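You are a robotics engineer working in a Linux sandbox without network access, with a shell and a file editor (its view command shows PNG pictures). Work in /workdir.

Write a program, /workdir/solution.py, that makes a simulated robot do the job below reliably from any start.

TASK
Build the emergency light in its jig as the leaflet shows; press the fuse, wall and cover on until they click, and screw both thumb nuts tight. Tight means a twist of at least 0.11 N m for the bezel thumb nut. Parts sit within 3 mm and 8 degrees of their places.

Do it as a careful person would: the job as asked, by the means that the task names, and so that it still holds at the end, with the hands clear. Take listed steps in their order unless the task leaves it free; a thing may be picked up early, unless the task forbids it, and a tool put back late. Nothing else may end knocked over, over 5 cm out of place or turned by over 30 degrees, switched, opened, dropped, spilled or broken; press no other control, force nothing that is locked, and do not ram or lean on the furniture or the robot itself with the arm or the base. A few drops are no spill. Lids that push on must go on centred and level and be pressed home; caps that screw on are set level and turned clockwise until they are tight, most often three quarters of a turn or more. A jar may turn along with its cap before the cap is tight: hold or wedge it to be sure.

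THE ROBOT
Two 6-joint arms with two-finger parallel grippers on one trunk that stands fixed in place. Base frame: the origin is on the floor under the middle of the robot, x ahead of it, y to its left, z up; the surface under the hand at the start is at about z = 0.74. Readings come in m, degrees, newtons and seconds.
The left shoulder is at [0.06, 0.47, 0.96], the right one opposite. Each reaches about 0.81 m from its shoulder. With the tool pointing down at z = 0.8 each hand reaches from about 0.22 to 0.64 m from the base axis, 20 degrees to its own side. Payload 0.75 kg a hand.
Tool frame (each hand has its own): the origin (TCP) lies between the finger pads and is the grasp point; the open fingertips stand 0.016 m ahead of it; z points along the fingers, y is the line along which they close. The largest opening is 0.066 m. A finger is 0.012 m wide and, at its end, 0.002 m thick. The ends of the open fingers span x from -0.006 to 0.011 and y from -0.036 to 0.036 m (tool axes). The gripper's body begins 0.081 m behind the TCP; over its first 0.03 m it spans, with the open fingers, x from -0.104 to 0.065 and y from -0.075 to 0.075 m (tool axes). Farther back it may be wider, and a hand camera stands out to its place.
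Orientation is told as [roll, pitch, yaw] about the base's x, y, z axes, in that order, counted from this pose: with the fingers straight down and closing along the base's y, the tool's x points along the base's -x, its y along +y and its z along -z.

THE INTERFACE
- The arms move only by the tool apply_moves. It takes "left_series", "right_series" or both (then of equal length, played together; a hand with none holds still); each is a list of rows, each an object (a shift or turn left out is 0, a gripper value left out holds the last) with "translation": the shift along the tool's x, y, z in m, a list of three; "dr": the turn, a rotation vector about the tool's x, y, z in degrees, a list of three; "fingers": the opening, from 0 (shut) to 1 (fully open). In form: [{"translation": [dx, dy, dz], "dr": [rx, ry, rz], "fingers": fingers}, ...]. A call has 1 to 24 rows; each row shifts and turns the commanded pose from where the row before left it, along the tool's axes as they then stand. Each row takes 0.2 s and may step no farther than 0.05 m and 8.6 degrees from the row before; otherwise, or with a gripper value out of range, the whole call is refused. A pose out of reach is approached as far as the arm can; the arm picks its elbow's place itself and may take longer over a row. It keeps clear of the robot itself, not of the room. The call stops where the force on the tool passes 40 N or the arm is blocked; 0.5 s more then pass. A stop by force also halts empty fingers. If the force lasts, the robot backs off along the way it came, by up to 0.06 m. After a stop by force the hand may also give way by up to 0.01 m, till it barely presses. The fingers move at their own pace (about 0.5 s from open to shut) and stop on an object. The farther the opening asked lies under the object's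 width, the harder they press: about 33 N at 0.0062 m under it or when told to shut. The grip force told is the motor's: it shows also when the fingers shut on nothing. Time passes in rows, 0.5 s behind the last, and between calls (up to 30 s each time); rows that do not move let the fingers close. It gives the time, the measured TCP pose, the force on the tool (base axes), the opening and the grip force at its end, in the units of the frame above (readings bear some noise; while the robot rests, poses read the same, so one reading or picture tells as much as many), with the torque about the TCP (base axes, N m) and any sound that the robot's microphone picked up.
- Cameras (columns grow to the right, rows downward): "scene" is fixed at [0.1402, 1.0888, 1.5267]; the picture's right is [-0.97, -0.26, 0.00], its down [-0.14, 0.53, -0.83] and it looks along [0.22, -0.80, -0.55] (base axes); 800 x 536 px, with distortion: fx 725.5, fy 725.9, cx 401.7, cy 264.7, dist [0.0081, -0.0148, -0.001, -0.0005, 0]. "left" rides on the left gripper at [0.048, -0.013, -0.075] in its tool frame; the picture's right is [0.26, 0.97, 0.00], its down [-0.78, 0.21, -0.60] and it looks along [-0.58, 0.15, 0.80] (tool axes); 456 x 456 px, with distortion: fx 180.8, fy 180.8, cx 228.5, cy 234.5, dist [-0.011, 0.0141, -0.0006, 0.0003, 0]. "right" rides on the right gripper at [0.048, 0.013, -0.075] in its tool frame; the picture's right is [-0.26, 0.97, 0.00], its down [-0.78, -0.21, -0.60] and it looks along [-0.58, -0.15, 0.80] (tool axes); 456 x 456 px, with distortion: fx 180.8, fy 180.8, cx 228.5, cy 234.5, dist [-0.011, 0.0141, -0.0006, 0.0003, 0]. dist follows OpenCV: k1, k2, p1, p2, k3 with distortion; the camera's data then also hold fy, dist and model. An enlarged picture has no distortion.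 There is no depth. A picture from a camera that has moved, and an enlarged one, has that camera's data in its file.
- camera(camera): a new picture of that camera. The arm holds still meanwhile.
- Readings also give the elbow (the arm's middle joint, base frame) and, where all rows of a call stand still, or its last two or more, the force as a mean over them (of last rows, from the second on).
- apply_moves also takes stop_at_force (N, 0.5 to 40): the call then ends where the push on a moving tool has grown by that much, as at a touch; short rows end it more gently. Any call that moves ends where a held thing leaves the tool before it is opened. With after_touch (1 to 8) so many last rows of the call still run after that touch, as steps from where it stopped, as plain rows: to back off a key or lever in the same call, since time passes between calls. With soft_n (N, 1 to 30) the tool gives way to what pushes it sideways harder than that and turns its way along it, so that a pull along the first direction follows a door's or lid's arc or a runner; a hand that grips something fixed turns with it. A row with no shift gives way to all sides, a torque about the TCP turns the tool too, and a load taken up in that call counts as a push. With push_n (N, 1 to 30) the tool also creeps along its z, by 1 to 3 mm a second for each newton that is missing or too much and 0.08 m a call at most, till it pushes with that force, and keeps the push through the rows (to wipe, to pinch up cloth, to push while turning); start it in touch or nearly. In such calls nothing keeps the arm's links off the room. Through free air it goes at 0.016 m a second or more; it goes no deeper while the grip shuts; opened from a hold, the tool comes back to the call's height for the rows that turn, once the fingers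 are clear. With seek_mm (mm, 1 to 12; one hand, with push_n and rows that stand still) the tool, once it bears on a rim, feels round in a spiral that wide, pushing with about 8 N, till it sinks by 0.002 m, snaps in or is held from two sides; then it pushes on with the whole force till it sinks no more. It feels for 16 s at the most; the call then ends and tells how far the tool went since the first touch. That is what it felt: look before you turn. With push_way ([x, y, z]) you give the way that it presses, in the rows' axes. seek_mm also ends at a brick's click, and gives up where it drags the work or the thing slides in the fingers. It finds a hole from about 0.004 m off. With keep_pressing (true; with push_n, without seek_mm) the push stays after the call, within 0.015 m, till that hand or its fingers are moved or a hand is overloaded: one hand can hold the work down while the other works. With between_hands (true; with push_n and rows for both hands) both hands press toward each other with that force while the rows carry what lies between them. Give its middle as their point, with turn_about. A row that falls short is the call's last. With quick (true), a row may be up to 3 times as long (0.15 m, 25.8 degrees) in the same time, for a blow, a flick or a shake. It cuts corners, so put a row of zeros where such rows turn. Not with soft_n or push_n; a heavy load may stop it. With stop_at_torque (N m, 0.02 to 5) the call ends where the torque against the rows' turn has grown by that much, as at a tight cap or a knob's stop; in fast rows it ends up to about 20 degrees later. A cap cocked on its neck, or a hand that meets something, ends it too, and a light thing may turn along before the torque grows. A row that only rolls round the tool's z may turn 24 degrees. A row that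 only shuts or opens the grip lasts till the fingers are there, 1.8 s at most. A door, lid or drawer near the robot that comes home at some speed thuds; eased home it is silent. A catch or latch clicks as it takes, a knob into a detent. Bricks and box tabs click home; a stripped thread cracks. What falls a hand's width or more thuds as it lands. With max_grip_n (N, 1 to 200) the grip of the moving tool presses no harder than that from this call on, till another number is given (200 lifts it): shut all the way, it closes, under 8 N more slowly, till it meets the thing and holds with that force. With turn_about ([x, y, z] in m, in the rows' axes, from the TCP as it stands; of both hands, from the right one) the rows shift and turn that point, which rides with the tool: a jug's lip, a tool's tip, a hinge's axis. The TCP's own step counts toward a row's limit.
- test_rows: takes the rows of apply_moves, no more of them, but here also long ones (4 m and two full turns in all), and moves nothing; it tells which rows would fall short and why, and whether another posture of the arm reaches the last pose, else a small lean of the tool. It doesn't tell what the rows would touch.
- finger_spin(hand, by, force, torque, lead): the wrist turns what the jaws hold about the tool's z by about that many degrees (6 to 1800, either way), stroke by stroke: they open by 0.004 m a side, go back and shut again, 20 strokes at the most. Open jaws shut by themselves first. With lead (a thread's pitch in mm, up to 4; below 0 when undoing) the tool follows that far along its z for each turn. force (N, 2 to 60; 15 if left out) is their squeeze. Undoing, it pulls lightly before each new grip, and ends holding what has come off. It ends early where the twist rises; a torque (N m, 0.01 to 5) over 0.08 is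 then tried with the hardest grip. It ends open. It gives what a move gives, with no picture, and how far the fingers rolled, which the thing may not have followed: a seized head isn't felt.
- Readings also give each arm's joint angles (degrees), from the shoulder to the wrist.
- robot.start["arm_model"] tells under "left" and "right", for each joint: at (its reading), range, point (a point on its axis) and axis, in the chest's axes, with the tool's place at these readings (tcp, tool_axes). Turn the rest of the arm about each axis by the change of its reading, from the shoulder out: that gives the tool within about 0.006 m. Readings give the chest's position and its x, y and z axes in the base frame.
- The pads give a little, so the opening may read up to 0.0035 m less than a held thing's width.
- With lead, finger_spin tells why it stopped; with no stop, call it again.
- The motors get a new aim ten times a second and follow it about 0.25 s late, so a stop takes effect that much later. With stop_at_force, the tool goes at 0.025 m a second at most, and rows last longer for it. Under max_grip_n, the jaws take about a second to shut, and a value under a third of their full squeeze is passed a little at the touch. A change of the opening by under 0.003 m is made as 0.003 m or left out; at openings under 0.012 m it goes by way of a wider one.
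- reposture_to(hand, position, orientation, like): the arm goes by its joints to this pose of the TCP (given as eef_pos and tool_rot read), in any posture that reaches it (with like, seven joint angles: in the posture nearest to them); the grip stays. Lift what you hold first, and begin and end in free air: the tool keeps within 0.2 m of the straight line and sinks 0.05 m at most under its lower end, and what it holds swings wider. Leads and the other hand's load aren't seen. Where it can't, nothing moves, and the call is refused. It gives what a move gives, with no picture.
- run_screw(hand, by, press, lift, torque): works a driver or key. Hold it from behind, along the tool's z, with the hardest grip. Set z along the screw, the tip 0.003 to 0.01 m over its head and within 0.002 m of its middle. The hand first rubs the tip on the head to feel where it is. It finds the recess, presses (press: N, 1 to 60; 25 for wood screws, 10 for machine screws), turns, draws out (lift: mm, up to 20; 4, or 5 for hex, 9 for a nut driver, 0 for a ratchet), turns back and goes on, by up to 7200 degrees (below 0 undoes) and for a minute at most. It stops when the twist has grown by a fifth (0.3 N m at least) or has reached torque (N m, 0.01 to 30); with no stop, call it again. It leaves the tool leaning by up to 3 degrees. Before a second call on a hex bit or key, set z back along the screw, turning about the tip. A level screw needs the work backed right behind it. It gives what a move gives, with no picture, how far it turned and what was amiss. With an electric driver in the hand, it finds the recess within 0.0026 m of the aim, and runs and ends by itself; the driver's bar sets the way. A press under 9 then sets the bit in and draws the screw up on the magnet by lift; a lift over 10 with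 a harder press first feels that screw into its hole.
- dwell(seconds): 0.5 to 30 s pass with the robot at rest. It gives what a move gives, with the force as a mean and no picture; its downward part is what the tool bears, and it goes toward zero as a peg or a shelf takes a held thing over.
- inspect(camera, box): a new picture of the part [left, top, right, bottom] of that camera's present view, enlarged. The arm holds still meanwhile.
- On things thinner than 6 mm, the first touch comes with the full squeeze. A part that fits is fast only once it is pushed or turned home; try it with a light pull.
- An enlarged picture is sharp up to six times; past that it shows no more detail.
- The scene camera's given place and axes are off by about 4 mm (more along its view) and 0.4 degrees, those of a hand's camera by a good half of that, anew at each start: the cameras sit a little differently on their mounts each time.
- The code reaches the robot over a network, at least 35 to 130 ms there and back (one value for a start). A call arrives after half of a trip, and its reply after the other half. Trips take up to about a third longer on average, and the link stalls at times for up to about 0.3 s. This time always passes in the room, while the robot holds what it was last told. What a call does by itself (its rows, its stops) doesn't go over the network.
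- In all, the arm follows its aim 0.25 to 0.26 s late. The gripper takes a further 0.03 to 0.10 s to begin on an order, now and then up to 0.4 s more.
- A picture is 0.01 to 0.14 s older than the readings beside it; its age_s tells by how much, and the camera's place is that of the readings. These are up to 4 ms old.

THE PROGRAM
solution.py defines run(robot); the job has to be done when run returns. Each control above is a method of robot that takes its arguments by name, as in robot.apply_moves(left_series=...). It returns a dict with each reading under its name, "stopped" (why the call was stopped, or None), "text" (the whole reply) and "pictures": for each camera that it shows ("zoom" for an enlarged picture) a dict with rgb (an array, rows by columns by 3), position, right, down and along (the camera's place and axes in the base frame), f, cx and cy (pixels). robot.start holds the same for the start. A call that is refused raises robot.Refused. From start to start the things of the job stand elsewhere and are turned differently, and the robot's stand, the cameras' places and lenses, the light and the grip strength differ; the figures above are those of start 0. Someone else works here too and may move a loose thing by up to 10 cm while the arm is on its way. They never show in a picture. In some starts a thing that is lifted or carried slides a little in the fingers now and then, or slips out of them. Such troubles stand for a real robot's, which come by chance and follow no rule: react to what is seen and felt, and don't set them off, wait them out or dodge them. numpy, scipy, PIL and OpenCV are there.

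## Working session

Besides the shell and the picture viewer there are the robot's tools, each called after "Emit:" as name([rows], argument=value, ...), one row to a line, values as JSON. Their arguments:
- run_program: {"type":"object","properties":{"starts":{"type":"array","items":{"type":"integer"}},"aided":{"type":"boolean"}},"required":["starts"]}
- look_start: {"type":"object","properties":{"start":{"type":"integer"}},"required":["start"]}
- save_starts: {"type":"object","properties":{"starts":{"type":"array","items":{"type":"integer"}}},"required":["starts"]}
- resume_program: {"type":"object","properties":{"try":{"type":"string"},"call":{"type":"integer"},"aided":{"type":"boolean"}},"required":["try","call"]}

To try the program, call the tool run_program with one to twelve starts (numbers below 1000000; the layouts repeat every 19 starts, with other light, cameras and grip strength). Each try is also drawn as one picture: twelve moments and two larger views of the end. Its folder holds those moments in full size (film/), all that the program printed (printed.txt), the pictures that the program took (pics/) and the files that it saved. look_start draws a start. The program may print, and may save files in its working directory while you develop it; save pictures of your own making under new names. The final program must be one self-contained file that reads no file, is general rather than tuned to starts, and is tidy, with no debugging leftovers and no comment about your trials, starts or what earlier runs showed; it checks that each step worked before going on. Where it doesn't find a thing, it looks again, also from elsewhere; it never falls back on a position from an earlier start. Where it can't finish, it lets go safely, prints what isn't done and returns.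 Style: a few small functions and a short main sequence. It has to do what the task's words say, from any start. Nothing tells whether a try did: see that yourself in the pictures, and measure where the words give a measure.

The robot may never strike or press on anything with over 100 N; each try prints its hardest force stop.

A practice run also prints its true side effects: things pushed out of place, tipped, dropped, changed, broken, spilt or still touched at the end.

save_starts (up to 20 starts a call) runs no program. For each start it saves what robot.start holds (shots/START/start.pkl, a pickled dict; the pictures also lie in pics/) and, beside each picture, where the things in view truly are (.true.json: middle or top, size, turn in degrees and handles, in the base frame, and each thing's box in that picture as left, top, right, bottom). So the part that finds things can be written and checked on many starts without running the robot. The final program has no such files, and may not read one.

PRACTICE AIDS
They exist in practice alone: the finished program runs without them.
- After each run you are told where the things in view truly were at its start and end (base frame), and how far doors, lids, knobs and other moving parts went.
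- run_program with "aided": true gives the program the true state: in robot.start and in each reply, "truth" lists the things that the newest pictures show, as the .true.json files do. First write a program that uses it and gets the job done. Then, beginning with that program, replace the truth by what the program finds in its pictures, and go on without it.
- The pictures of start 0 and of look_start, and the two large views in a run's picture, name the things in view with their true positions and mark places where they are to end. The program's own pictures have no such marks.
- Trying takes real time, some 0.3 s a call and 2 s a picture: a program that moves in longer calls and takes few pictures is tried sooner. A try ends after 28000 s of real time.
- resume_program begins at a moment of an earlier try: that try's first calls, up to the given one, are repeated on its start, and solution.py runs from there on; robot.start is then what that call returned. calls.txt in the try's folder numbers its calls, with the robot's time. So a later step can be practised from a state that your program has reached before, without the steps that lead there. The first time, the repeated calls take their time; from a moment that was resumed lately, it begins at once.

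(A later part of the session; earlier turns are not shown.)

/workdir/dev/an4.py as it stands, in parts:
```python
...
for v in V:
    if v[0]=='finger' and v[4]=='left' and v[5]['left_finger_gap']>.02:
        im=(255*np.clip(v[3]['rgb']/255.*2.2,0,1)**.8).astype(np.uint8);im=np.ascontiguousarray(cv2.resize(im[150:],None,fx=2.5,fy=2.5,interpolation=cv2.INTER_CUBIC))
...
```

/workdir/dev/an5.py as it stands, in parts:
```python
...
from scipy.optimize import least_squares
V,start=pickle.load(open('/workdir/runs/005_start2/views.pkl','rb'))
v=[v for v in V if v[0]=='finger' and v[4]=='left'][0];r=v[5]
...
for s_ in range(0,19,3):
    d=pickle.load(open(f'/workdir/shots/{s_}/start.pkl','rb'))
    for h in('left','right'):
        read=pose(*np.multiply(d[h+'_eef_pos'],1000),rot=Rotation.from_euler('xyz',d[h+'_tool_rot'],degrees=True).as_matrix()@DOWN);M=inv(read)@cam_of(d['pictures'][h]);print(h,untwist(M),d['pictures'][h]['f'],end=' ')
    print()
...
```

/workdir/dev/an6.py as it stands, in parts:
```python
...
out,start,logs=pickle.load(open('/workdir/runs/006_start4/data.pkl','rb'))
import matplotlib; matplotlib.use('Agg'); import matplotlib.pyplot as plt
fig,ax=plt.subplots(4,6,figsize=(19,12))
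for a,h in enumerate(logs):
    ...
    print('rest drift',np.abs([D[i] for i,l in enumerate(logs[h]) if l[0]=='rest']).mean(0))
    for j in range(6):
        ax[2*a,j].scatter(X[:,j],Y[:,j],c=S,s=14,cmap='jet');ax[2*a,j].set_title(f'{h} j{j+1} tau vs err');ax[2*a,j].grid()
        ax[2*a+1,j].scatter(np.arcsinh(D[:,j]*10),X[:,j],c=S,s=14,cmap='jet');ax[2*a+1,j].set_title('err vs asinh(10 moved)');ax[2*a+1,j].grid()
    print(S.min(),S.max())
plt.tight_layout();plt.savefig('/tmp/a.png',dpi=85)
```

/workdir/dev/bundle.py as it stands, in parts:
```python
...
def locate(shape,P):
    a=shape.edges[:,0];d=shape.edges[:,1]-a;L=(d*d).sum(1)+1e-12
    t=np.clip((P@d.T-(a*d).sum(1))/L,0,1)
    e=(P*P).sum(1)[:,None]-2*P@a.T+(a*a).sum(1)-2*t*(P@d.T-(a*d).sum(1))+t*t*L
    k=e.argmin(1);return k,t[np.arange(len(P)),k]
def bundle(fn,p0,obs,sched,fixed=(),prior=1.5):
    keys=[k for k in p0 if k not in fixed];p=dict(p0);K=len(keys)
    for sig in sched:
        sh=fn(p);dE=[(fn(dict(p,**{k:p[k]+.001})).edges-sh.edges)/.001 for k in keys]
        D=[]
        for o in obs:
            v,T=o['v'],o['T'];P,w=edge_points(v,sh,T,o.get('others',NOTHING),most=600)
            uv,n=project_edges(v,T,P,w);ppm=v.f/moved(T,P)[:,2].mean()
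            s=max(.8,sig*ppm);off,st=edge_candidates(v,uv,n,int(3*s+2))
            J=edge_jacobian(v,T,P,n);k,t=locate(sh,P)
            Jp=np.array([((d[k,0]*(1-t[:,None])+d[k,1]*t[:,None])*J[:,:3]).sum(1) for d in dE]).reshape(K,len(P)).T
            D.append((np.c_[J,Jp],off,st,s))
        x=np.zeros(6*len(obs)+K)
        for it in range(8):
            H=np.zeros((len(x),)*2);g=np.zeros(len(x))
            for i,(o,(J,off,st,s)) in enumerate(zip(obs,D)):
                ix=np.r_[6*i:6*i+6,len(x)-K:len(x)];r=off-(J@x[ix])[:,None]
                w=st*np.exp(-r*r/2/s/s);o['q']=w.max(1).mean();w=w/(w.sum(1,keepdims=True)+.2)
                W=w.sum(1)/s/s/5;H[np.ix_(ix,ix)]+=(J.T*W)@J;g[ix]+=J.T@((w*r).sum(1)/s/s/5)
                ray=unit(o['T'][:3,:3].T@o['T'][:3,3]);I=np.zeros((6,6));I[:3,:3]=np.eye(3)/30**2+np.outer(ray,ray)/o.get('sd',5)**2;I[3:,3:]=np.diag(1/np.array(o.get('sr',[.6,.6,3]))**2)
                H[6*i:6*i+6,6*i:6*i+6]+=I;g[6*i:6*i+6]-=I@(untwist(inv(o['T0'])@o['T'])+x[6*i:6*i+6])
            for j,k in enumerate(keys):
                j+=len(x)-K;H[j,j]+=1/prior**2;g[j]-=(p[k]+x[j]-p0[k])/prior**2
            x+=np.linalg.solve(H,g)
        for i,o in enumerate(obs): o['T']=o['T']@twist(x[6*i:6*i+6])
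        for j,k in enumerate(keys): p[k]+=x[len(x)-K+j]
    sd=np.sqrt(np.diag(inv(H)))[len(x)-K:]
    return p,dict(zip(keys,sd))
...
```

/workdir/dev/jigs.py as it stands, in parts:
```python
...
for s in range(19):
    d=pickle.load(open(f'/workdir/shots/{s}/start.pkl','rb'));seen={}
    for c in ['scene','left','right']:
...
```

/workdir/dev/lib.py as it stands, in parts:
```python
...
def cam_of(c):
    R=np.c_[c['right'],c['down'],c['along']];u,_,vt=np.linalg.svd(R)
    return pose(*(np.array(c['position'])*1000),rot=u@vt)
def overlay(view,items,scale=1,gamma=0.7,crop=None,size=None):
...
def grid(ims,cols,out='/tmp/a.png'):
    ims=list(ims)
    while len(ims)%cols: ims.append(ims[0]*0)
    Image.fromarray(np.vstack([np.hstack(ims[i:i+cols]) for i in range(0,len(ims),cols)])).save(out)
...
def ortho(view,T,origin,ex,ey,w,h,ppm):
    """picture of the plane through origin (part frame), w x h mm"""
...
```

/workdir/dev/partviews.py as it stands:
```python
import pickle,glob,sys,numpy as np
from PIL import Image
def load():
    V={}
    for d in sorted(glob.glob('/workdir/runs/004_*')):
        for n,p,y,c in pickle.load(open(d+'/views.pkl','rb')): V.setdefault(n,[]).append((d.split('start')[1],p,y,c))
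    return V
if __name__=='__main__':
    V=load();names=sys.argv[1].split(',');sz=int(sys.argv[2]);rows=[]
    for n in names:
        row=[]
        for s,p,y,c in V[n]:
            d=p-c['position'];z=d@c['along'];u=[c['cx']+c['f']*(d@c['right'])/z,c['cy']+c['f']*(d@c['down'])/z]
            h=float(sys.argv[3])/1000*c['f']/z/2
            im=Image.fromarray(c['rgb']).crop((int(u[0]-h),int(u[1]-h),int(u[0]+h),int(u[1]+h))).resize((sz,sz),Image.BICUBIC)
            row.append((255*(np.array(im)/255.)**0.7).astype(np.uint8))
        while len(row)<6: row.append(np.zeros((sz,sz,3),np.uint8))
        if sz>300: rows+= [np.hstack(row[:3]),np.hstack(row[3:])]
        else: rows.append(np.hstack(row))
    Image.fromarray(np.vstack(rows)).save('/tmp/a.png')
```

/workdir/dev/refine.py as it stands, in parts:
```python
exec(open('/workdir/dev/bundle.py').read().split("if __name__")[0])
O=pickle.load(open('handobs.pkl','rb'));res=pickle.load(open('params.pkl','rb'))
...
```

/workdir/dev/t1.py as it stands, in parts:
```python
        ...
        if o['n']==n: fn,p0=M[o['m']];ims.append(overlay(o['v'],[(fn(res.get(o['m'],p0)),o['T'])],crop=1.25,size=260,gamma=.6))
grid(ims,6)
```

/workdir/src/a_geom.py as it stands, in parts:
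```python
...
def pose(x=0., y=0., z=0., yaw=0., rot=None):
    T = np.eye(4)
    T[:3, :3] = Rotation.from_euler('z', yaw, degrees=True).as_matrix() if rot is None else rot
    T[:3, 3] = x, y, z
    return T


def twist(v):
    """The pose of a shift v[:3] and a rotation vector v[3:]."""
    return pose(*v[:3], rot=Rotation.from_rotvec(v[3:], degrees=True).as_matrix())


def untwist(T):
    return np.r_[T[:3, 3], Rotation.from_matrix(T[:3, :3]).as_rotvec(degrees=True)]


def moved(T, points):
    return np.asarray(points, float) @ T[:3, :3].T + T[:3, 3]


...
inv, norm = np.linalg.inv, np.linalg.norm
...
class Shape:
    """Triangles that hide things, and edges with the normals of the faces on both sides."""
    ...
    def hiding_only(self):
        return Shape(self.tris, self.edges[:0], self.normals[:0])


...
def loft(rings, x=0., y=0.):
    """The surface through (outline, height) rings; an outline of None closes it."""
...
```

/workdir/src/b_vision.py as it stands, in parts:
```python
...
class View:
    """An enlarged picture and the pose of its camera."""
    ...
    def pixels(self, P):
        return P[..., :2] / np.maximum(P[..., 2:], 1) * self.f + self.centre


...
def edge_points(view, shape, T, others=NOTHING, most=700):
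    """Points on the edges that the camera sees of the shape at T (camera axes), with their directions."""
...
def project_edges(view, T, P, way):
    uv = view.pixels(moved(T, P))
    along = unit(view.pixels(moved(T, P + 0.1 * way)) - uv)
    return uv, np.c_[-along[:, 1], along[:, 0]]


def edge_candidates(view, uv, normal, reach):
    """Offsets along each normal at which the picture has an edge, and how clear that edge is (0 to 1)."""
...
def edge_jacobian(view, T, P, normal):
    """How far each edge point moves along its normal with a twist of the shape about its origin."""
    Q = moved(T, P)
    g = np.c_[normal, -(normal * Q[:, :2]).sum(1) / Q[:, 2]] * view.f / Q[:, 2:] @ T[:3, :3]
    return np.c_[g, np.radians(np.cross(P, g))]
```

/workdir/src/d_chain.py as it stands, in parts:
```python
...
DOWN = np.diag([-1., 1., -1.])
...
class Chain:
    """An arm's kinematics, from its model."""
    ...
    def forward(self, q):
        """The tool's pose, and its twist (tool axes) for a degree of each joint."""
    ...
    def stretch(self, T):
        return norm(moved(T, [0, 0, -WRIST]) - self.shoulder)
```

View /tmp/a.png

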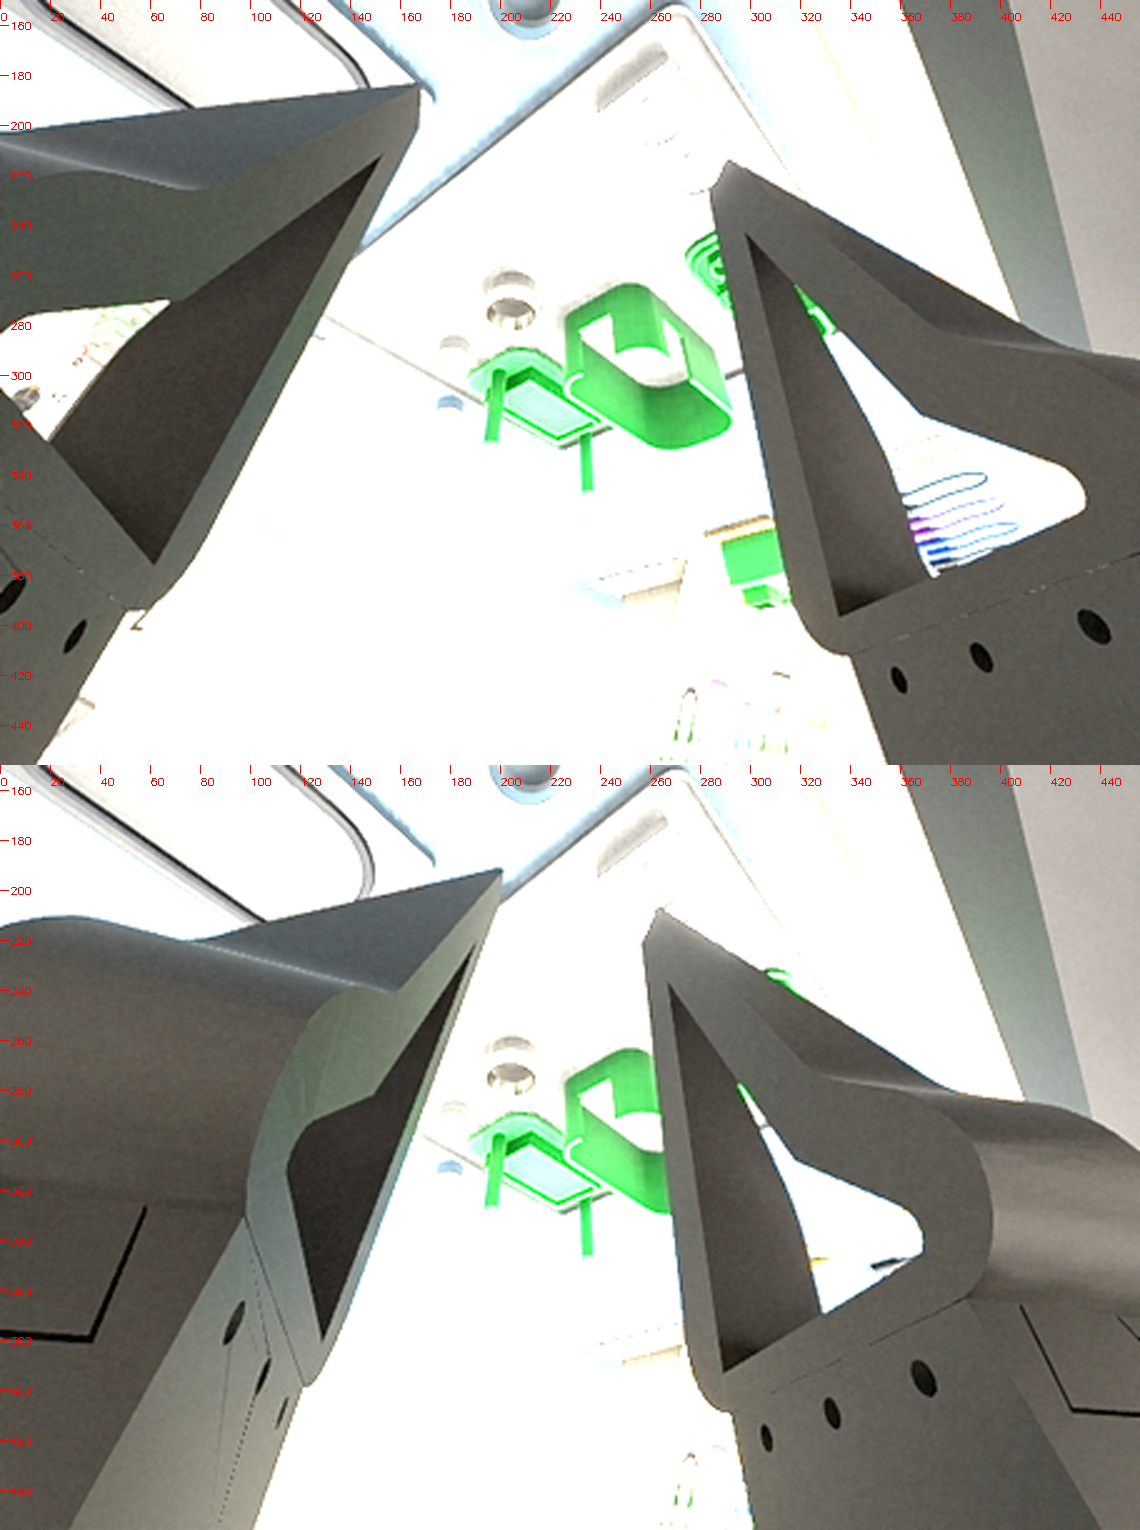

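```bash
cd /workdir; export OMP_NUM_THREADS=1 OPENBLAS_NUM_THREADS=1; cat >> dev/lib.py <<'E'
def scatter(x,y,c=None,title='',w=260,h=220):
    im=np.full((h,w,3),255,np.uint8);x,y=np.array(x,float),np.array(y,float)
    lo=np.array([x.min(),y.min()]);hi=np.array([x.max(),y.max()])+1e-9;f=lambda p:(int(10+(p[0]-lo[0])/(hi[0]-lo[0])*(w-20)),int(h-10-(p[1]-lo[1])/(hi[1]-lo[1])*(h-40)))
    cv2.line(im,f((0,lo[1])),f((0,hi[1])),(200,200,200));cv2.line(im,f((lo[0],0)),f((hi[0],0)),(200,200,200))
    col=cv2.applyColorMap(np.uint8(255-255*(np.array(c)-min(c))/(np.ptp(c)+1e-9)),cv2.COLORMAP_JET)[:,0] if c is not None else np.zeros((len(x),3))
    for p,k in zip(zip(x,y),col): cv2.circle(im,f(p),2,[int(a) for a in k],-1)
    cv2.putText(im,title,(2,10),0,.38,(0,0,0));cv2.putText(im,'x %.2f..%.2f y %.2f..%.2f'%(lo[0],hi[0],lo[1],hi[1]),(2,24),0,.38,(0,0,0));im[:,-1]=0;im[-1]=0
    return im
E
python - <<'E'
s=open('/workdir/dev/an6.py').read()
s=s.replace("import matplotlib; matplotlib.use('Agg'); import matplotlib.pyplot as plt\nfig,ax=plt.subplots(4,6,figsize=(19,12))","ims=[]")
a=s.index("    for j in range(6):");b=s.index("    print(S.min()")
s=s[:a]+"    ims+=[scatter(X[:,j],Y[:,j],S,f'{h} j{j+1} tau vs err') for j in range(6)]+[scatter(np.arcsinh(10*D[:,j]),X[:,j],S,'err vs moved') for j in range(6)]\n"+s[b:]
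s=s.replace("plt.tight_layout();plt.savefig('/tmp/a.png',dpi=85)","grid(ims,6)")
open('/workdir/dev/an6.py','w').write(s)
E
timeout 100 python dev/an6.py
```

```text
left q-qr [0.04 0.05 0.07 0.04 0.06 0.06] [ 0.01  0.01 -0.01 -0.    0.    0.02]
rest drift [0.03 0.07 0.14 0.08 0.12 0.11]
299.92828201986805 597.881242209289
right q-qr [0.03 0.06 0.09 0.04 0.07 0.06] [ 0.   -0.05  0.08 -0.   -0.03 -0.  ]
rest drift [0.03 0.05 0.11 0.1  0.09 0.09]
366.9934331837561 591.7217651766142
```

View /tmp/a.png

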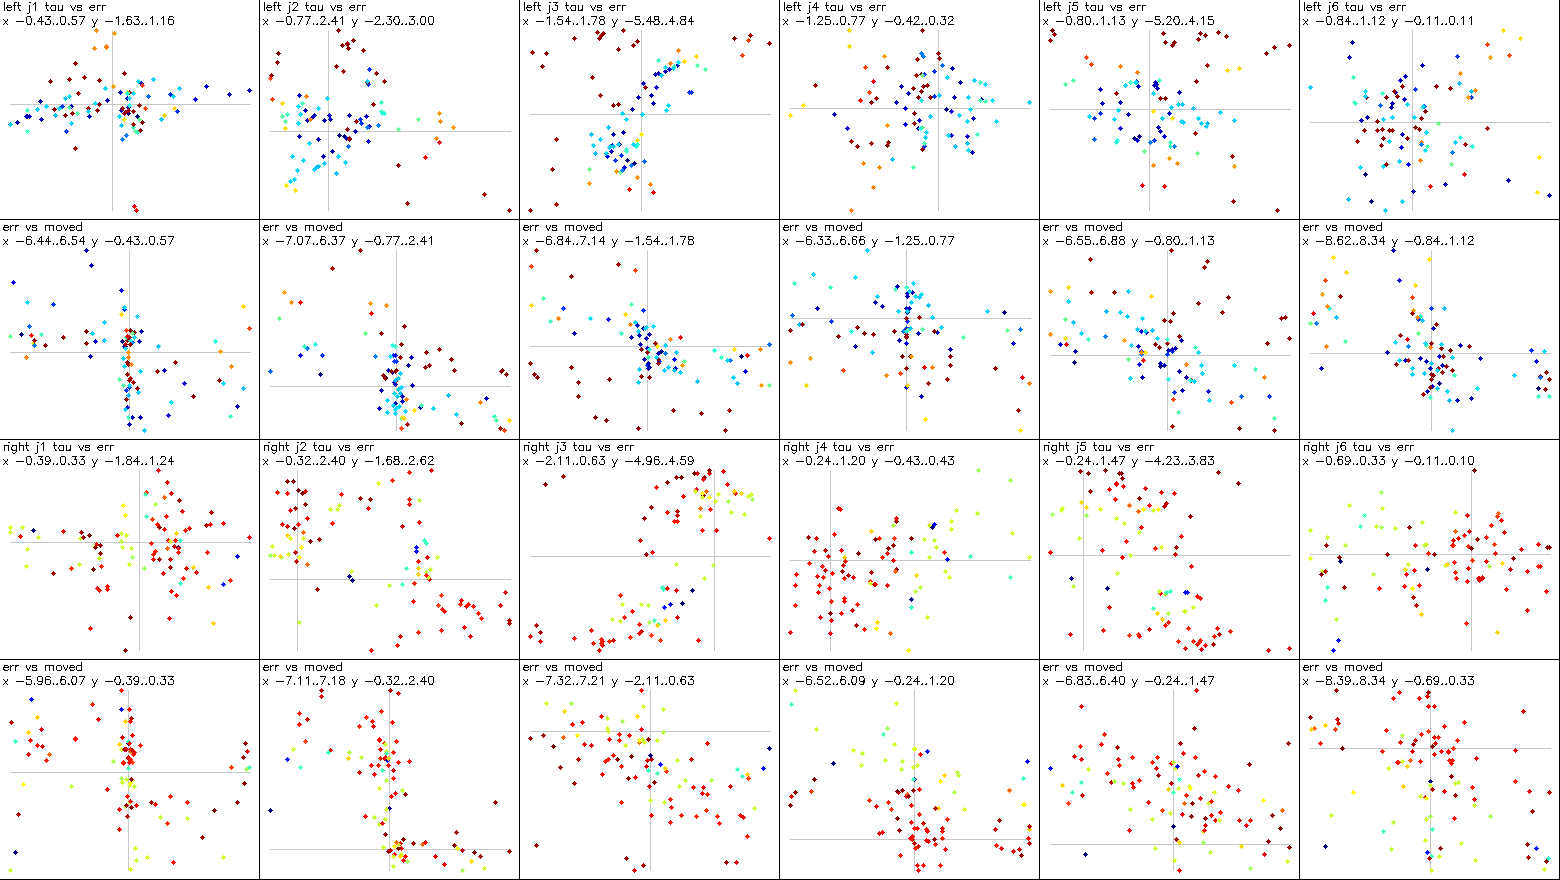

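```bash
cd /workdir; export OMP_NUM_THREADS=1 OPENBLAS_NUM_THREADS=1; cat > dev/an7.py <<'E'
exec(open('/workdir/dev/lib.py').read())
from scipy.optimize import least_squares
out,start,logs=pickle.load(open('/workdir/runs/006_start4/data.pkl','rb'))
ims=[]
for a,h in enumerate(logs):
    c=Chain(start['arm_model'][h],start['chest position']);L=logs[h]
    r0=pose(*np.multiply(start[h+'_eef_pos'],1000),rot=Rotation.from_euler('xyz',start[h+'_tool_rot'],degrees=True).as_matrix()@DOWN)
    print(start[h+'_eef_pos'],start[h+'_tool_rot'])
    QR=np.array([l[5] for l in L]);QC=np.array([l[2] for l in L]);D=np.diff(QR,axis=0,prepend=QR[:1]);S=np.array([c.stretch(l[1]) for l in L])
    Js=[]
    for l in L:
        T,J=c.forward(l[2]);A=np.array([untwist(inv(l[1])@r0@twist(e*.01)@inv(r0)@l[1])/.01 for e in np.eye(6)]).T;Js.append(np.linalg.solve(J,A))
    Js=np.array(Js);mv=abs(D)>.5
    reach=np.array([norm(l[1][:2,3]-c.shoulder[:2]) for l in L])/500
    def f(x):
        E=QR-QC-Js@x[:6]
        return ((E+np.sign(D)*(x[6:12]+x[24:30]*(reach[:,None]-1))-x[12:18]-x[18:24]*(reach[:,None]-1))*mv).ravel()
    s=least_squares(f,np.zeros(30),loss='soft_l1',f_scale=.1);x=s.x
    print(h,'init',x[:6],'\n band',x[6:12],x[24:30],'\n bias',x[12:18],x[18:24],'\n res',np.sqrt((f(x).reshape(-1,6)**2).sum(0)/mv.sum(0)))
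    C0=r0@twist(x[:6]);print(C0[:3,3],Rotation.from_matrix(C0[:3,:3]@DOWN).as_euler('xyz',degrees=True))
    E=QR-QC-Js@x[:6]
    ims+=[scatter(np.arcsinh(10*D[:,j]),E[:,j],S,f'{h} j{j+1} err vs moved') for j in range(6)]
    if h=='right':
        for l,e,d in list(zip(L,E,D))[:50]: print(l[0][:2],'moved',d,'err',e,int(c.stretch(l[1])))
grid(ims,6)
E
timeout 100 python dev/an7.py
```

```text
[0.4246, 0.286, 0.994] [0.3, 0.8, -0.1]
left init [ 257.91 -519.45   -2.66   -0.97   -1.44   81.29] 
 band [0.07 0.82 0.44 0.23 0.31 0.29] [-0.15  0.97 -0.03  0.16  0.11  0.22] 
 bias [-81.36   0.45   0.85   0.28   0.12  -0.11] [ 0.32  0.84  1.07 -0.22 -0.85  0.76] 
 res [0.13 0.34 0.62 0.17 0.34 0.27]
[ 165.81 -233.01  997.55] [  0.79  -0.   -81.4 ]
[0.2717, -0.0987, 1.0699] [-0.8, 0.3, 0.2]
right init [-14813.53  -8519.85     25.53    -13.12     31.34   2289.53] 
 band [0.09 0.91 0.46 0.27 0.22 0.19] [ 0.06  0.5  -0.22  0.04  0.29 -0.26] 
 bias [2290.09    2.04    0.44   -0.12   -0.7     0.15] [-0.18  2.42 -2.33  0.49  1.4   0.21] 
 res [0.14 0.19 0.34 0.14 0.23 0.2 ]
[15115.17 -8566.31  1085.77] [  -0.75    0.33 -129.58]
 moved [0. 0. 0. 0. 0. 0.] err [2290.7     1.71    0.86   -0.19   -1.03    0.76] 366
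vi moved [ 15.95  65.56 -75.39  -0.07   9.26  61.53] err [2290.09    1.34    0.86    0.07   -1.05   -0.1 ] 585
re moved [ 0.   -0.   -0.01 -0.    0.01  0.2 ] err [2290.09    1.33    0.84    0.07   -1.03    0.1 ] 585
vi moved [  8.65  -7.53  18.4  -11.15 -17.2  -36.06] err [2290.03    3.32   -0.25    0.14   -0.41    0.56] 551
re moved [ 0.02 -0.03  0.11 -0.14 -0.07 -0.01] err [2290.05    3.29   -0.14   -0.     -0.48    0.55] 551
vi moved [  -7.06    1.34   -5.66   20.88    3.32 -109.23] err [2290.17    1.34    0.74   -0.28   -0.74    0.18] 564
re moved [ 0.02  0.11 -0.17 -0.01  0.05  0.03] err [2290.19    1.45    0.58   -0.29   -0.69    0.21] 564
sm moved [-0.01 -0.1   1.59  0.25 -0.57 -0.43] err [2289.95    2.69    0.46   -0.36   -0.84    0.46] 561
sm moved [-0.    0.08 -1.01  0.03  0.5   0.53] err [2290.1     1.58    0.87    0.11   -0.75    0.3 ] 564
sm moved [ 0.02  0.03 -0.59 -0.04  0.21  0.03] err [2290.12    1.49    0.51    0.05   -0.54    0.12] 564
sm moved [ 0.    0.42 -0.9  -0.01  0.49 -0.01] err [2290.3     1.66   -0.02   -0.15   -0.33    0.38] 565
sm moved [ 0.04  0.04  1.14 -0.26 -1.07 -0.08] err [2289.91    2.42   -0.32   -0.23   -0.16    0.43] 562
sm moved [-0.22  0.76 -1.83 -0.09  1.02 -0.5 ] err [2290.25    1.45    0.42    0.08   -0.42    0.07] 567
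sm moved [-0.05  0.06  1.25  0.02 -0.5   0.22] err [2289.89    2.88   -0.22   -0.53   -0.39    0.08] 563
sm moved [ 0.18 -0.06  0.65  0.22 -0.19  0.21] err [2289.91    3.21   -0.23   -0.22   -0.57    0.06] 562
sm moved [ 0.01 -0.06 -0.06  0.07  0.4  -0.38] err [2290.13    3.06    0.68   -0.22   -0.71    0.17] 564
sm moved [ 0.01 -0.03 -0.03 -0.01 -0.46  0.11] err [2290.25    2.93    0.09   -0.27   -0.43    0.27] 563
sm moved [ 0.    0.01 -0.06 -0.01  0.03  0.11] err [2290.08    2.36    1.28   -0.02   -1.22   -0.1 ] 565
sm moved [-0.04 -0.02 -0.1   0.02 -0.01 -0.02] err [2290.38    2.95   -0.07   -0.5    -0.21    0.44] 563
sm moved [-0.05  0.07 -2.75 -0.35  1.85  1.28] err [2289.81    1.63    0.49   -0.02   -0.76    0.08] 569
sm moved [ 0.4  -0.07  3.24  0.05 -2.77 -0.63] err [2289.94    3.25   -0.81   -0.49   -0.01    0.44] 561
vi moved [  3.66   7.75 -18.37  -9.48  17.33 -22.95] err [2289.86    1.35    0.73    0.28   -0.92    0.24] 591
re moved [ 0.01  0.06 -0.15 -0.1   0.12  0.01] err [2289.87    1.41    0.58    0.19   -0.8     0.25] 591
vi moved [ -4.02  -6.51  13.92   9.12 -12.01  18.37] err [2290.22    3.46   -0.56   -0.39   -0.18    0.13] 569
re moved [-0.03 -0.11  0.16  0.08 -0.11  0.04] err [2290.19    3.35   -0.41   -0.31   -0.29    0.16] 569
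vi moved [ 19.34  -1.66   0.59 -31.29   7.36 -29.73] err [2290.05    3.15    0.07    0.45   -0.84    0.63] 570
re moved [ 0.01 -0.02 -0.02 -0.29  0.28 -0.16] err [2290.06    3.13    0.06    0.16   -0.56    0.47] 570
vi moved [-17.82   3.94  -4.02  22.05  -1.58 209.26] err [2290.22    1.51    0.26   -0.3    -0.36    0.02] 577
re moved [ 0.01  0.01  0.01  0.   -0.01  0.01] err [2290.24    1.52    0.27   -0.3    -0.38    0.04] 577
vi moved [   1.98    2.69   -5.09    4.37    3.18 -220.84] err [2289.76    1.77   -0.08   -0.05   -0.22    0.36] 584
re moved [ 0.14 -0.02  0.02 -0.09 -0.1  -0.15] err [2289.9     1.75   -0.06   -0.13   -0.32    0.21] 584
vi moved [ -4.9  -10.82  11.69   4.82  -7.96  48.56] err [2290.19    3.27   -0.31   -0.4    -0.31   -0.09] 563
re moved [-0.02  0.02  0.    0.07  0.06 -0.03] err [2290.17    3.29   -0.31   -0.33   -0.26   -0.13] 563
vi moved [-19.46 -14.7   27.38  -8.35  -5.41 -48.85] err [2289.74    2.8    -0.28    0.13   -0.38    0.2 ] 495
re moved [ 0.04 -0.02  0.09 -0.12  0.01 -0.03] err [2289.78    2.78   -0.19    0.01   -0.37    0.18] 495
sm moved [-0.01 -0.03  0.   -0.21 -0.   -0.34] err [2290.11    2.87   -0.16   -0.13   -0.32    0.51] 495
sm moved [ 0.01 -0.06 -0.04 -0.    0.1   0.01] err [2289.74    2.2     0.72   -0.03   -0.54   -0.11] 498
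sm moved [-0.08 -0.54  1.93  0.41 -1.32 -0.33] err [2290.18    2.77    0.13   -0.39   -0.5     0.66] 491
sm moved [-0.89 -0.25  0.09  0.49  0.36 -0.65] err [2290.08    2.65    0.89   -0.23   -1.18    0.16] 493
sm moved [ 0.94 -0.1  -0.67 -0.76  0.32  1.1 ] err [2289.95    1.77    1.08   -0.07   -0.7     0.26] 495
sm moved [ 0.24 -0.02 -0.05 -0.06 -0.15  0.36] err [2289.95    1.9     0.76   -0.13   -0.86    0.39] 494
sm moved [ 0.   -0.06  0.08  0.02 -0.12 -0.  ] err [2290.01    1.67    1.22   -0.16   -1.13    0.37] 496
sm moved [ 0.02  0.06 -0.66 -0.    0.6  -0.07] err [2290.1     1.36    0.89   -0.17   -0.86    0.31] 497
sm moved [-0.02 -0.02  0.39  0.5  -0.79 -0.77] err [2290.      2.33    0.13   -0.25   -0.53    0.  ] 493
sm moved [ 0.11  0.03 -0.67 -1.21  0.24  1.18] err [2289.78    1.19    0.92   -0.04   -0.96   -0.05] 497
sm moved [-0.04  0.08 -0.22  0.69  0.46 -0.94] err [2290.22    1.22    0.66   -0.51   -0.6     0.46] 497
sm moved [ 0.    0.09  0.28 -0.07  0.03  0.42] err [2290.08    2.18    0.05   -0.19   -0.56    0.05] 495
sm moved [-0.03 -0.03  0.04 -0.   -0.02 -0.03] err [2290.09    1.74    0.75   -0.03   -0.8     0.06] 497
sm moved [ 0.03 -0.03  0.24 -0.79 -0.53  0.27] err [2290.07    1.33    0.42   -0.16   -0.75    0.4 ] 495
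vi moved [-14.9   -1.86   9.58  15.87  -8.14 192.62] err [2290.24    2.62    0.21   -0.46   -0.66   -0.17] 464
```

View /tmp/a.png

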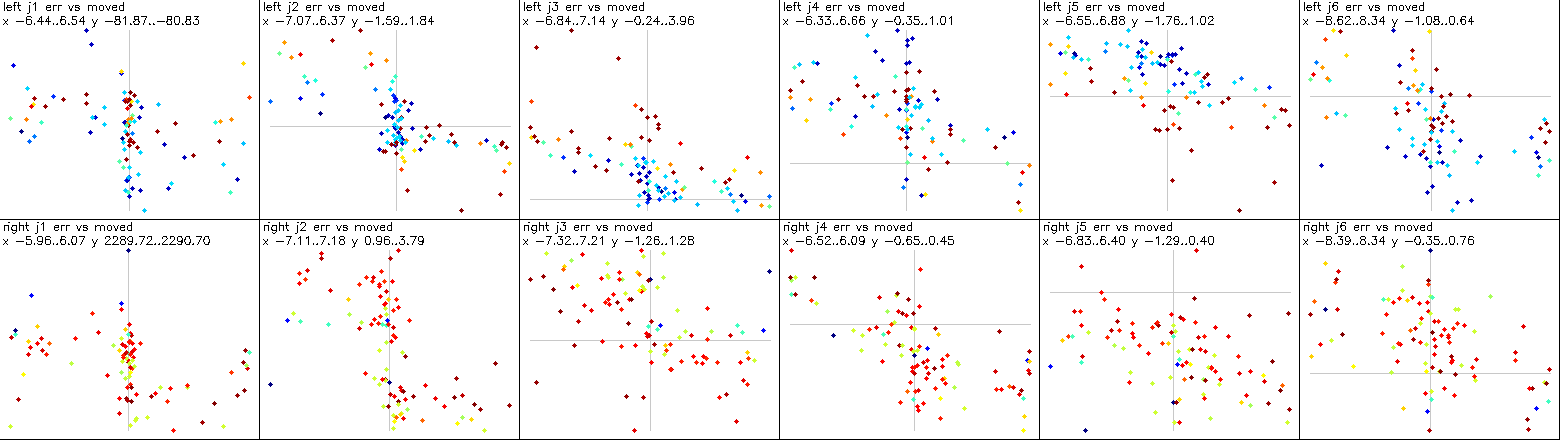

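```bash
cd /workdir; export OMP_NUM_THREADS=1 OPENBLAS_NUM_THREADS=1; cat > dev/fing.py <<'E'
exec(open('/workdir/dev/bundle.py').read().split("def bundle")[0])
def readpose(r,h): return pose(*np.multiply(r[h+'_eef_pos'],1000),rot=Rotation.from_euler('xyz',r[h+'_tool_rot'],degrees=True).as_matrix()@DOWN)
def fingers(p,gap):
    def one(s):
        def ring(xa,xb,yi,yo,yo_a=None):
            lo,hi=sorted([s*(gap/2+yi),s*(gap/2+yo)]);return np.array([[xb,hi],[xa,hi],[xa,lo],[xb,lo]])
        mid=ring(p['xa2'],p['xb2'],p['yi2'],p['yo2']);tip=ring(p['xa'],p['xb'],p['yi'],p['yo'])
        sh=loft([(mid,-34),(tip,16+p['dz']*np.array([0,1,1,0])),(None,16)])
        k=sh.edges[:,:,2].max(1)>0;sh=Shape(sh.tris,sh.edges[k],sh.normals[k])
        return sh+loft([(None,-85),(ring(-18,22,7,30),-85),(ring(-22,24,7,28),-61),(ring(-20,28,6,27),-52),(ring(-18,26,6,27),-44),(ring(p['xa2'],p['xb2']+1,p['yi2'],p['yo2']),-34)]).hiding_only()
    return one(1)+one(-1)
p0=dict(xa=-3.5,xb=5.4,yi=0,yo=2,xa2=-15.5,xb2=15,yi2=5.4,yo2=22.5,dz=-1)
groups=[]
for s in range(19):
    d=pickle.load(open(f'/workdir/shots/{s}/start.pkl','rb'))
    for h in('left','right'):
        c=dict(d['pictures'][h]);K=np.array([[c['f'],0,c['cx']],[0,c['fy'],c['cy']],[0,0,1]]);c['rgb']=cv2.undistort(c['rgb'],K,np.array(c['dist']))
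        groups.append(dict(M=inv(readpose(d,h))@cam_of(c),views=[(View(c,None),d[h+'_finger_gap']*1e3)],x=np.zeros(6),n=(s,h)))
V,start=pickle.load(open('/workdir/runs/005_start2/views.pkl','rb'))
for h in('left','right'):
    vs=[v for v in V if v[0] in('finger','fingerz') and v[4]==h]
    groups.append(dict(M=inv(readpose(vs[0][5],h))@cam_of(vs[0][3]),views=[(View(v[3],None),v[5][h+'_finger_gap']*1e3) for v in vs[:6]],x=np.zeros(6),n=(2,h+'z')))
p=dict(p0);keys=list(p);K=len(keys);SD=np.array([2,2,4,.25,.25,.25])
for sig in(5,4,3,2,1.5,1,1,.8,.7,.7):
    N=6*len(groups)+K;D=[]
    for gi,g in enumerate(groups):
        T=inv(g['M']@twist(g['x']))
        for v,gap in g['views']:
            sh=fingers(p,gap);P,w=edge_points(v,sh,T,most=300);uv,n=project_edges(v,T,P,w);s=sig*max(1,v.f/300)
            off,st=edge_candidates(v,uv,n,int(3*s+2));J=edge_jacobian(v,T,P,n);k,t=locate(sh,P)
            Jp=np.array([((d[k,0]*(1-t[:,None])+d[k,1]*t[:,None])*J[:,:3]).sum(1) for d in[(fingers(dict(p,**{a:p[a]+.001}),gap).edges-sh.edges)/.001 for a in keys]]).T
            A=np.array([untwist(inv(T)@inv(g['M']@twist(g['x']+e*.001)))/.001 for e in np.eye(6)]).T
            D.append((gi,np.c_[J@A,Jp],off,st,s))
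    x=np.zeros(N)
    for it in range(6):
        H=np.zeros((N,N));b=np.zeros(N);Q=[]
        for gi,J,off,st,s in D:
            ix=np.r_[6*gi:6*gi+6,N-K:N];r=off-(J@x[ix])[:,None];w=st*np.exp(-r*r/2/s/s);Q.append(w.max(1).mean());w=w/(w.sum(1,keepdims=True)+.2)
            H[np.ix_(ix,ix)]+=(J.T*w.sum(1))@J/s/s/5;b[ix]+=J.T@((w*r).sum(1))/s/s/5
        pr=np.r_[np.tile(1/SD**2,len(groups)),[1.]*K];cur=np.r_[np.concatenate([g['x'] for g in groups]),[p[k]-p0[k] for k in keys]]
        x+=np.linalg.solve(H+np.diag(pr),b-pr*(cur+x))
    for gi,g in enumerate(groups): g['x']+=x[6*gi:6*gi+6]
    for j,k in enumerate(keys): p[k]+=x[N-K+j]
print({k:round(float(v),2) for k,v in p.items()});print(np.array(Q))
X=np.array([g['x'] for g in groups]);print('mean',X[:38:2].mean(0),X[1:38:2].mean(0),'sd',X.std(0))
for g in groups[4:6]+groups[8:10]+groups[-2:]: print(g['n'],g['x'])
ims=[]
for g,i in[(groups[0],0),(groups[9],0),(groups[-2],1),(groups[-2],3),(groups[-1],1),(groups[-1],5)]:
    v,gap=g['views'][i];ims.append(overlay(v,[(fingers(p,gap),inv(g['M']@twist(g['x'])))],gamma=.5))
grid(ims,3)
E
timeout 500 python dev/fing.py
```

```text
{'xa': -1.79, 'xb': 8.4, 'yi': 0.16, 'yo': 0.06, 'xa2': -19.43, 'xb2': 17.7, 'yi2': 4.91, 'yo2': 24.06, 'dz': -0.76}
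[0.85 0.83 0.84 0.81 0.89 0.78 0.81 0.82 0.87 0.78 0.83 0.83 0.88 0.83 0.88 0.79 0.86 0.79 0.84 0.78 0.87 0.82 0.83 0.83 0.86 0.8  0.88 0.78 0.84 0.83 0.8  0.82 0.84
 0.81 0.88 0.79 0.89 0.79 0.8  0.8  0.82 0.79 0.77 0.75 0.81 0.83 0.75 0.8  0.85 0.84]
mean [ 0.36  0.57  0.18 -0.01  0.04  0.  ] [ 0.44  0.41  0.24 -0.01  0.03  0.04] sd [1.47 1.45 2.84 0.06 0.07 0.12]
(2, 'left') [ 0.43 -3.41  0.13  0.02  0.03  0.14]
(2, 'right') [ 2.67  1.81 -3.93 -0.02  0.13  0.07]
(4, 'left') [-0.66  3.11  7.56  0.02 -0.01  0.1 ]
(4, 'right') [0.97 0.89 3.83 0.02 0.01 0.3 ]
(2, 'leftz') [ 0.89 -2.89 -0.06  0.03  0.    0.1 ]
(2, 'rightz') [ 0.65  1.4  -5.66  0.11  0.35 -0.03]
```

View /tmp/a.png

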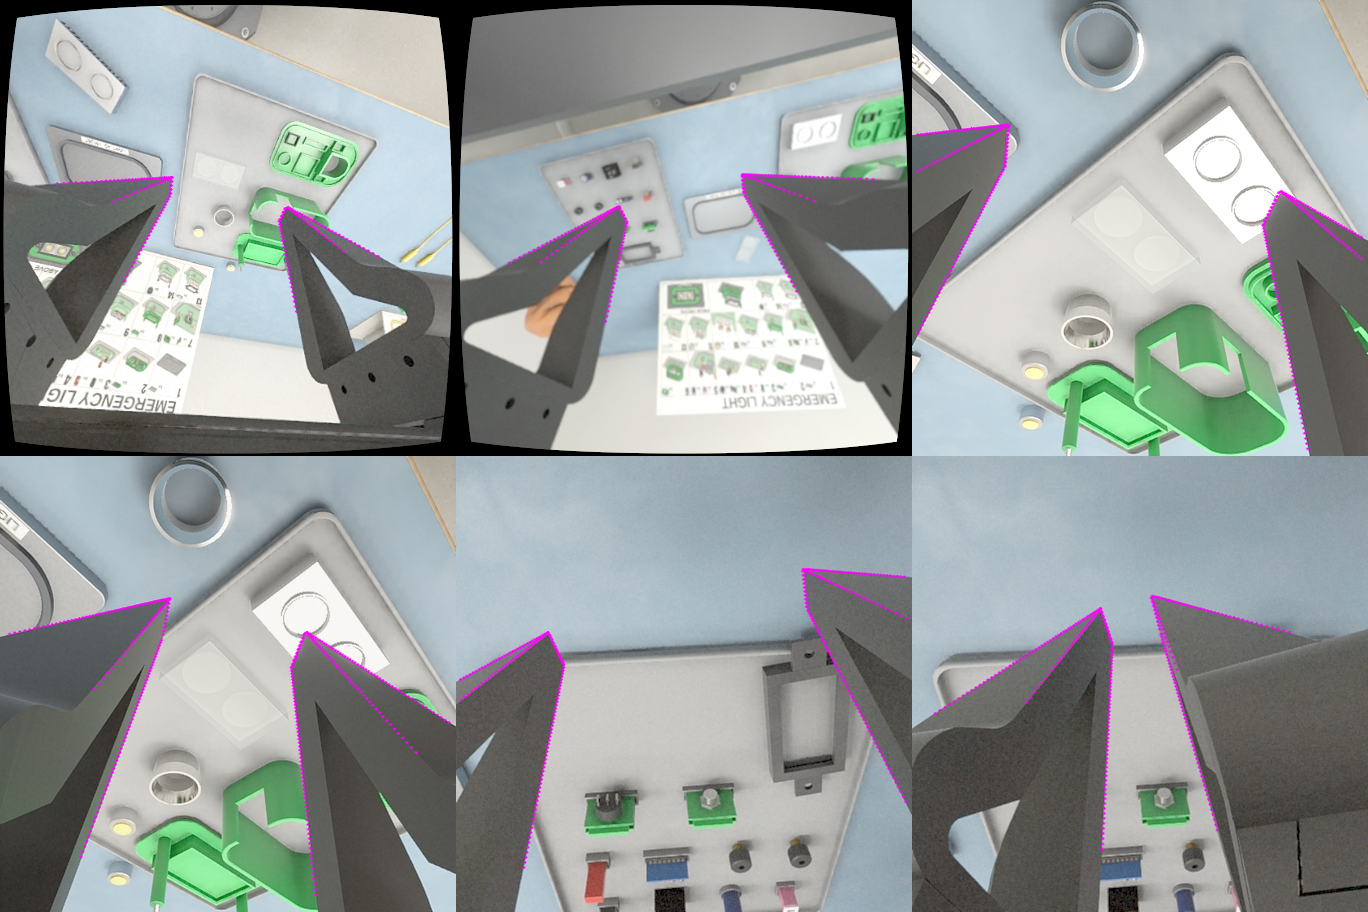

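```bash
cd /workdir; export OMP_NUM_THREADS=1 OPENBLAS_NUM_THREADS=1; cat > dev/leaf.py <<'E'
exec(open('/workdir/dev/lib.py').read())
from scipy.optimize import least_squares
d=pickle.load(open('/workdir/shots/0/start.pkl','rb'));c=d['pictures']['scene'];v=View(c,cam_of(c))
def corners(x):
    T=pose(x[0],x[1],748,x[2])@twist([0,0,0,0,x[3],0]);return moved(T,[[0,x[4]/2,x[5]],[0,-x[4]/2,x[5]],[0,x[4]/2,0]])
s=least_squares(lambda x:(v.pixels(moved(inv(v.camera),corners(x)))-[(125,190),(258,97),(237,340)]).ravel(),[650,100,0,30,300,210]);print(s.x,s.fun)
ims=[]
for s_ in range(19):
    d=pickle.load(open(f'/workdir/shots/{s_}/start.pkl','rb'));c=d['pictures']['scene'];v=View(c,cam_of(c))
    im=ortho(v,inv(v.camera),[520,0,742],[0,-1,0],[1,0,0],1000,640,.39) if 0 else None
    X,Y=np.meshgrid(np.arange(500,-500,-2.6),np.arange(850,200,-2.6));P=np.dstack([Y,X,0*X+742])
    im=cv2.remap(c['rgb'],v.pixels(moved(inv(v.camera),P)).astype(np.float32),None,1)
    for x in(600,700): cv2.line(im,(0,int((850-x)/2.6)),(400,int((850-x)/2.6)),(255,0,0))
    cv2.putText(im,str(s_),(5,20),0,.7,(255,255,0),2);ims.append(im)
grid(ims,4)
E
timeout 500 python dev/leaf.py
```

```text
[637.8   37.38  -4.2   32.1  422.76 301.2 ] [-0.  0.  0.  0.  0.  0.]
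```

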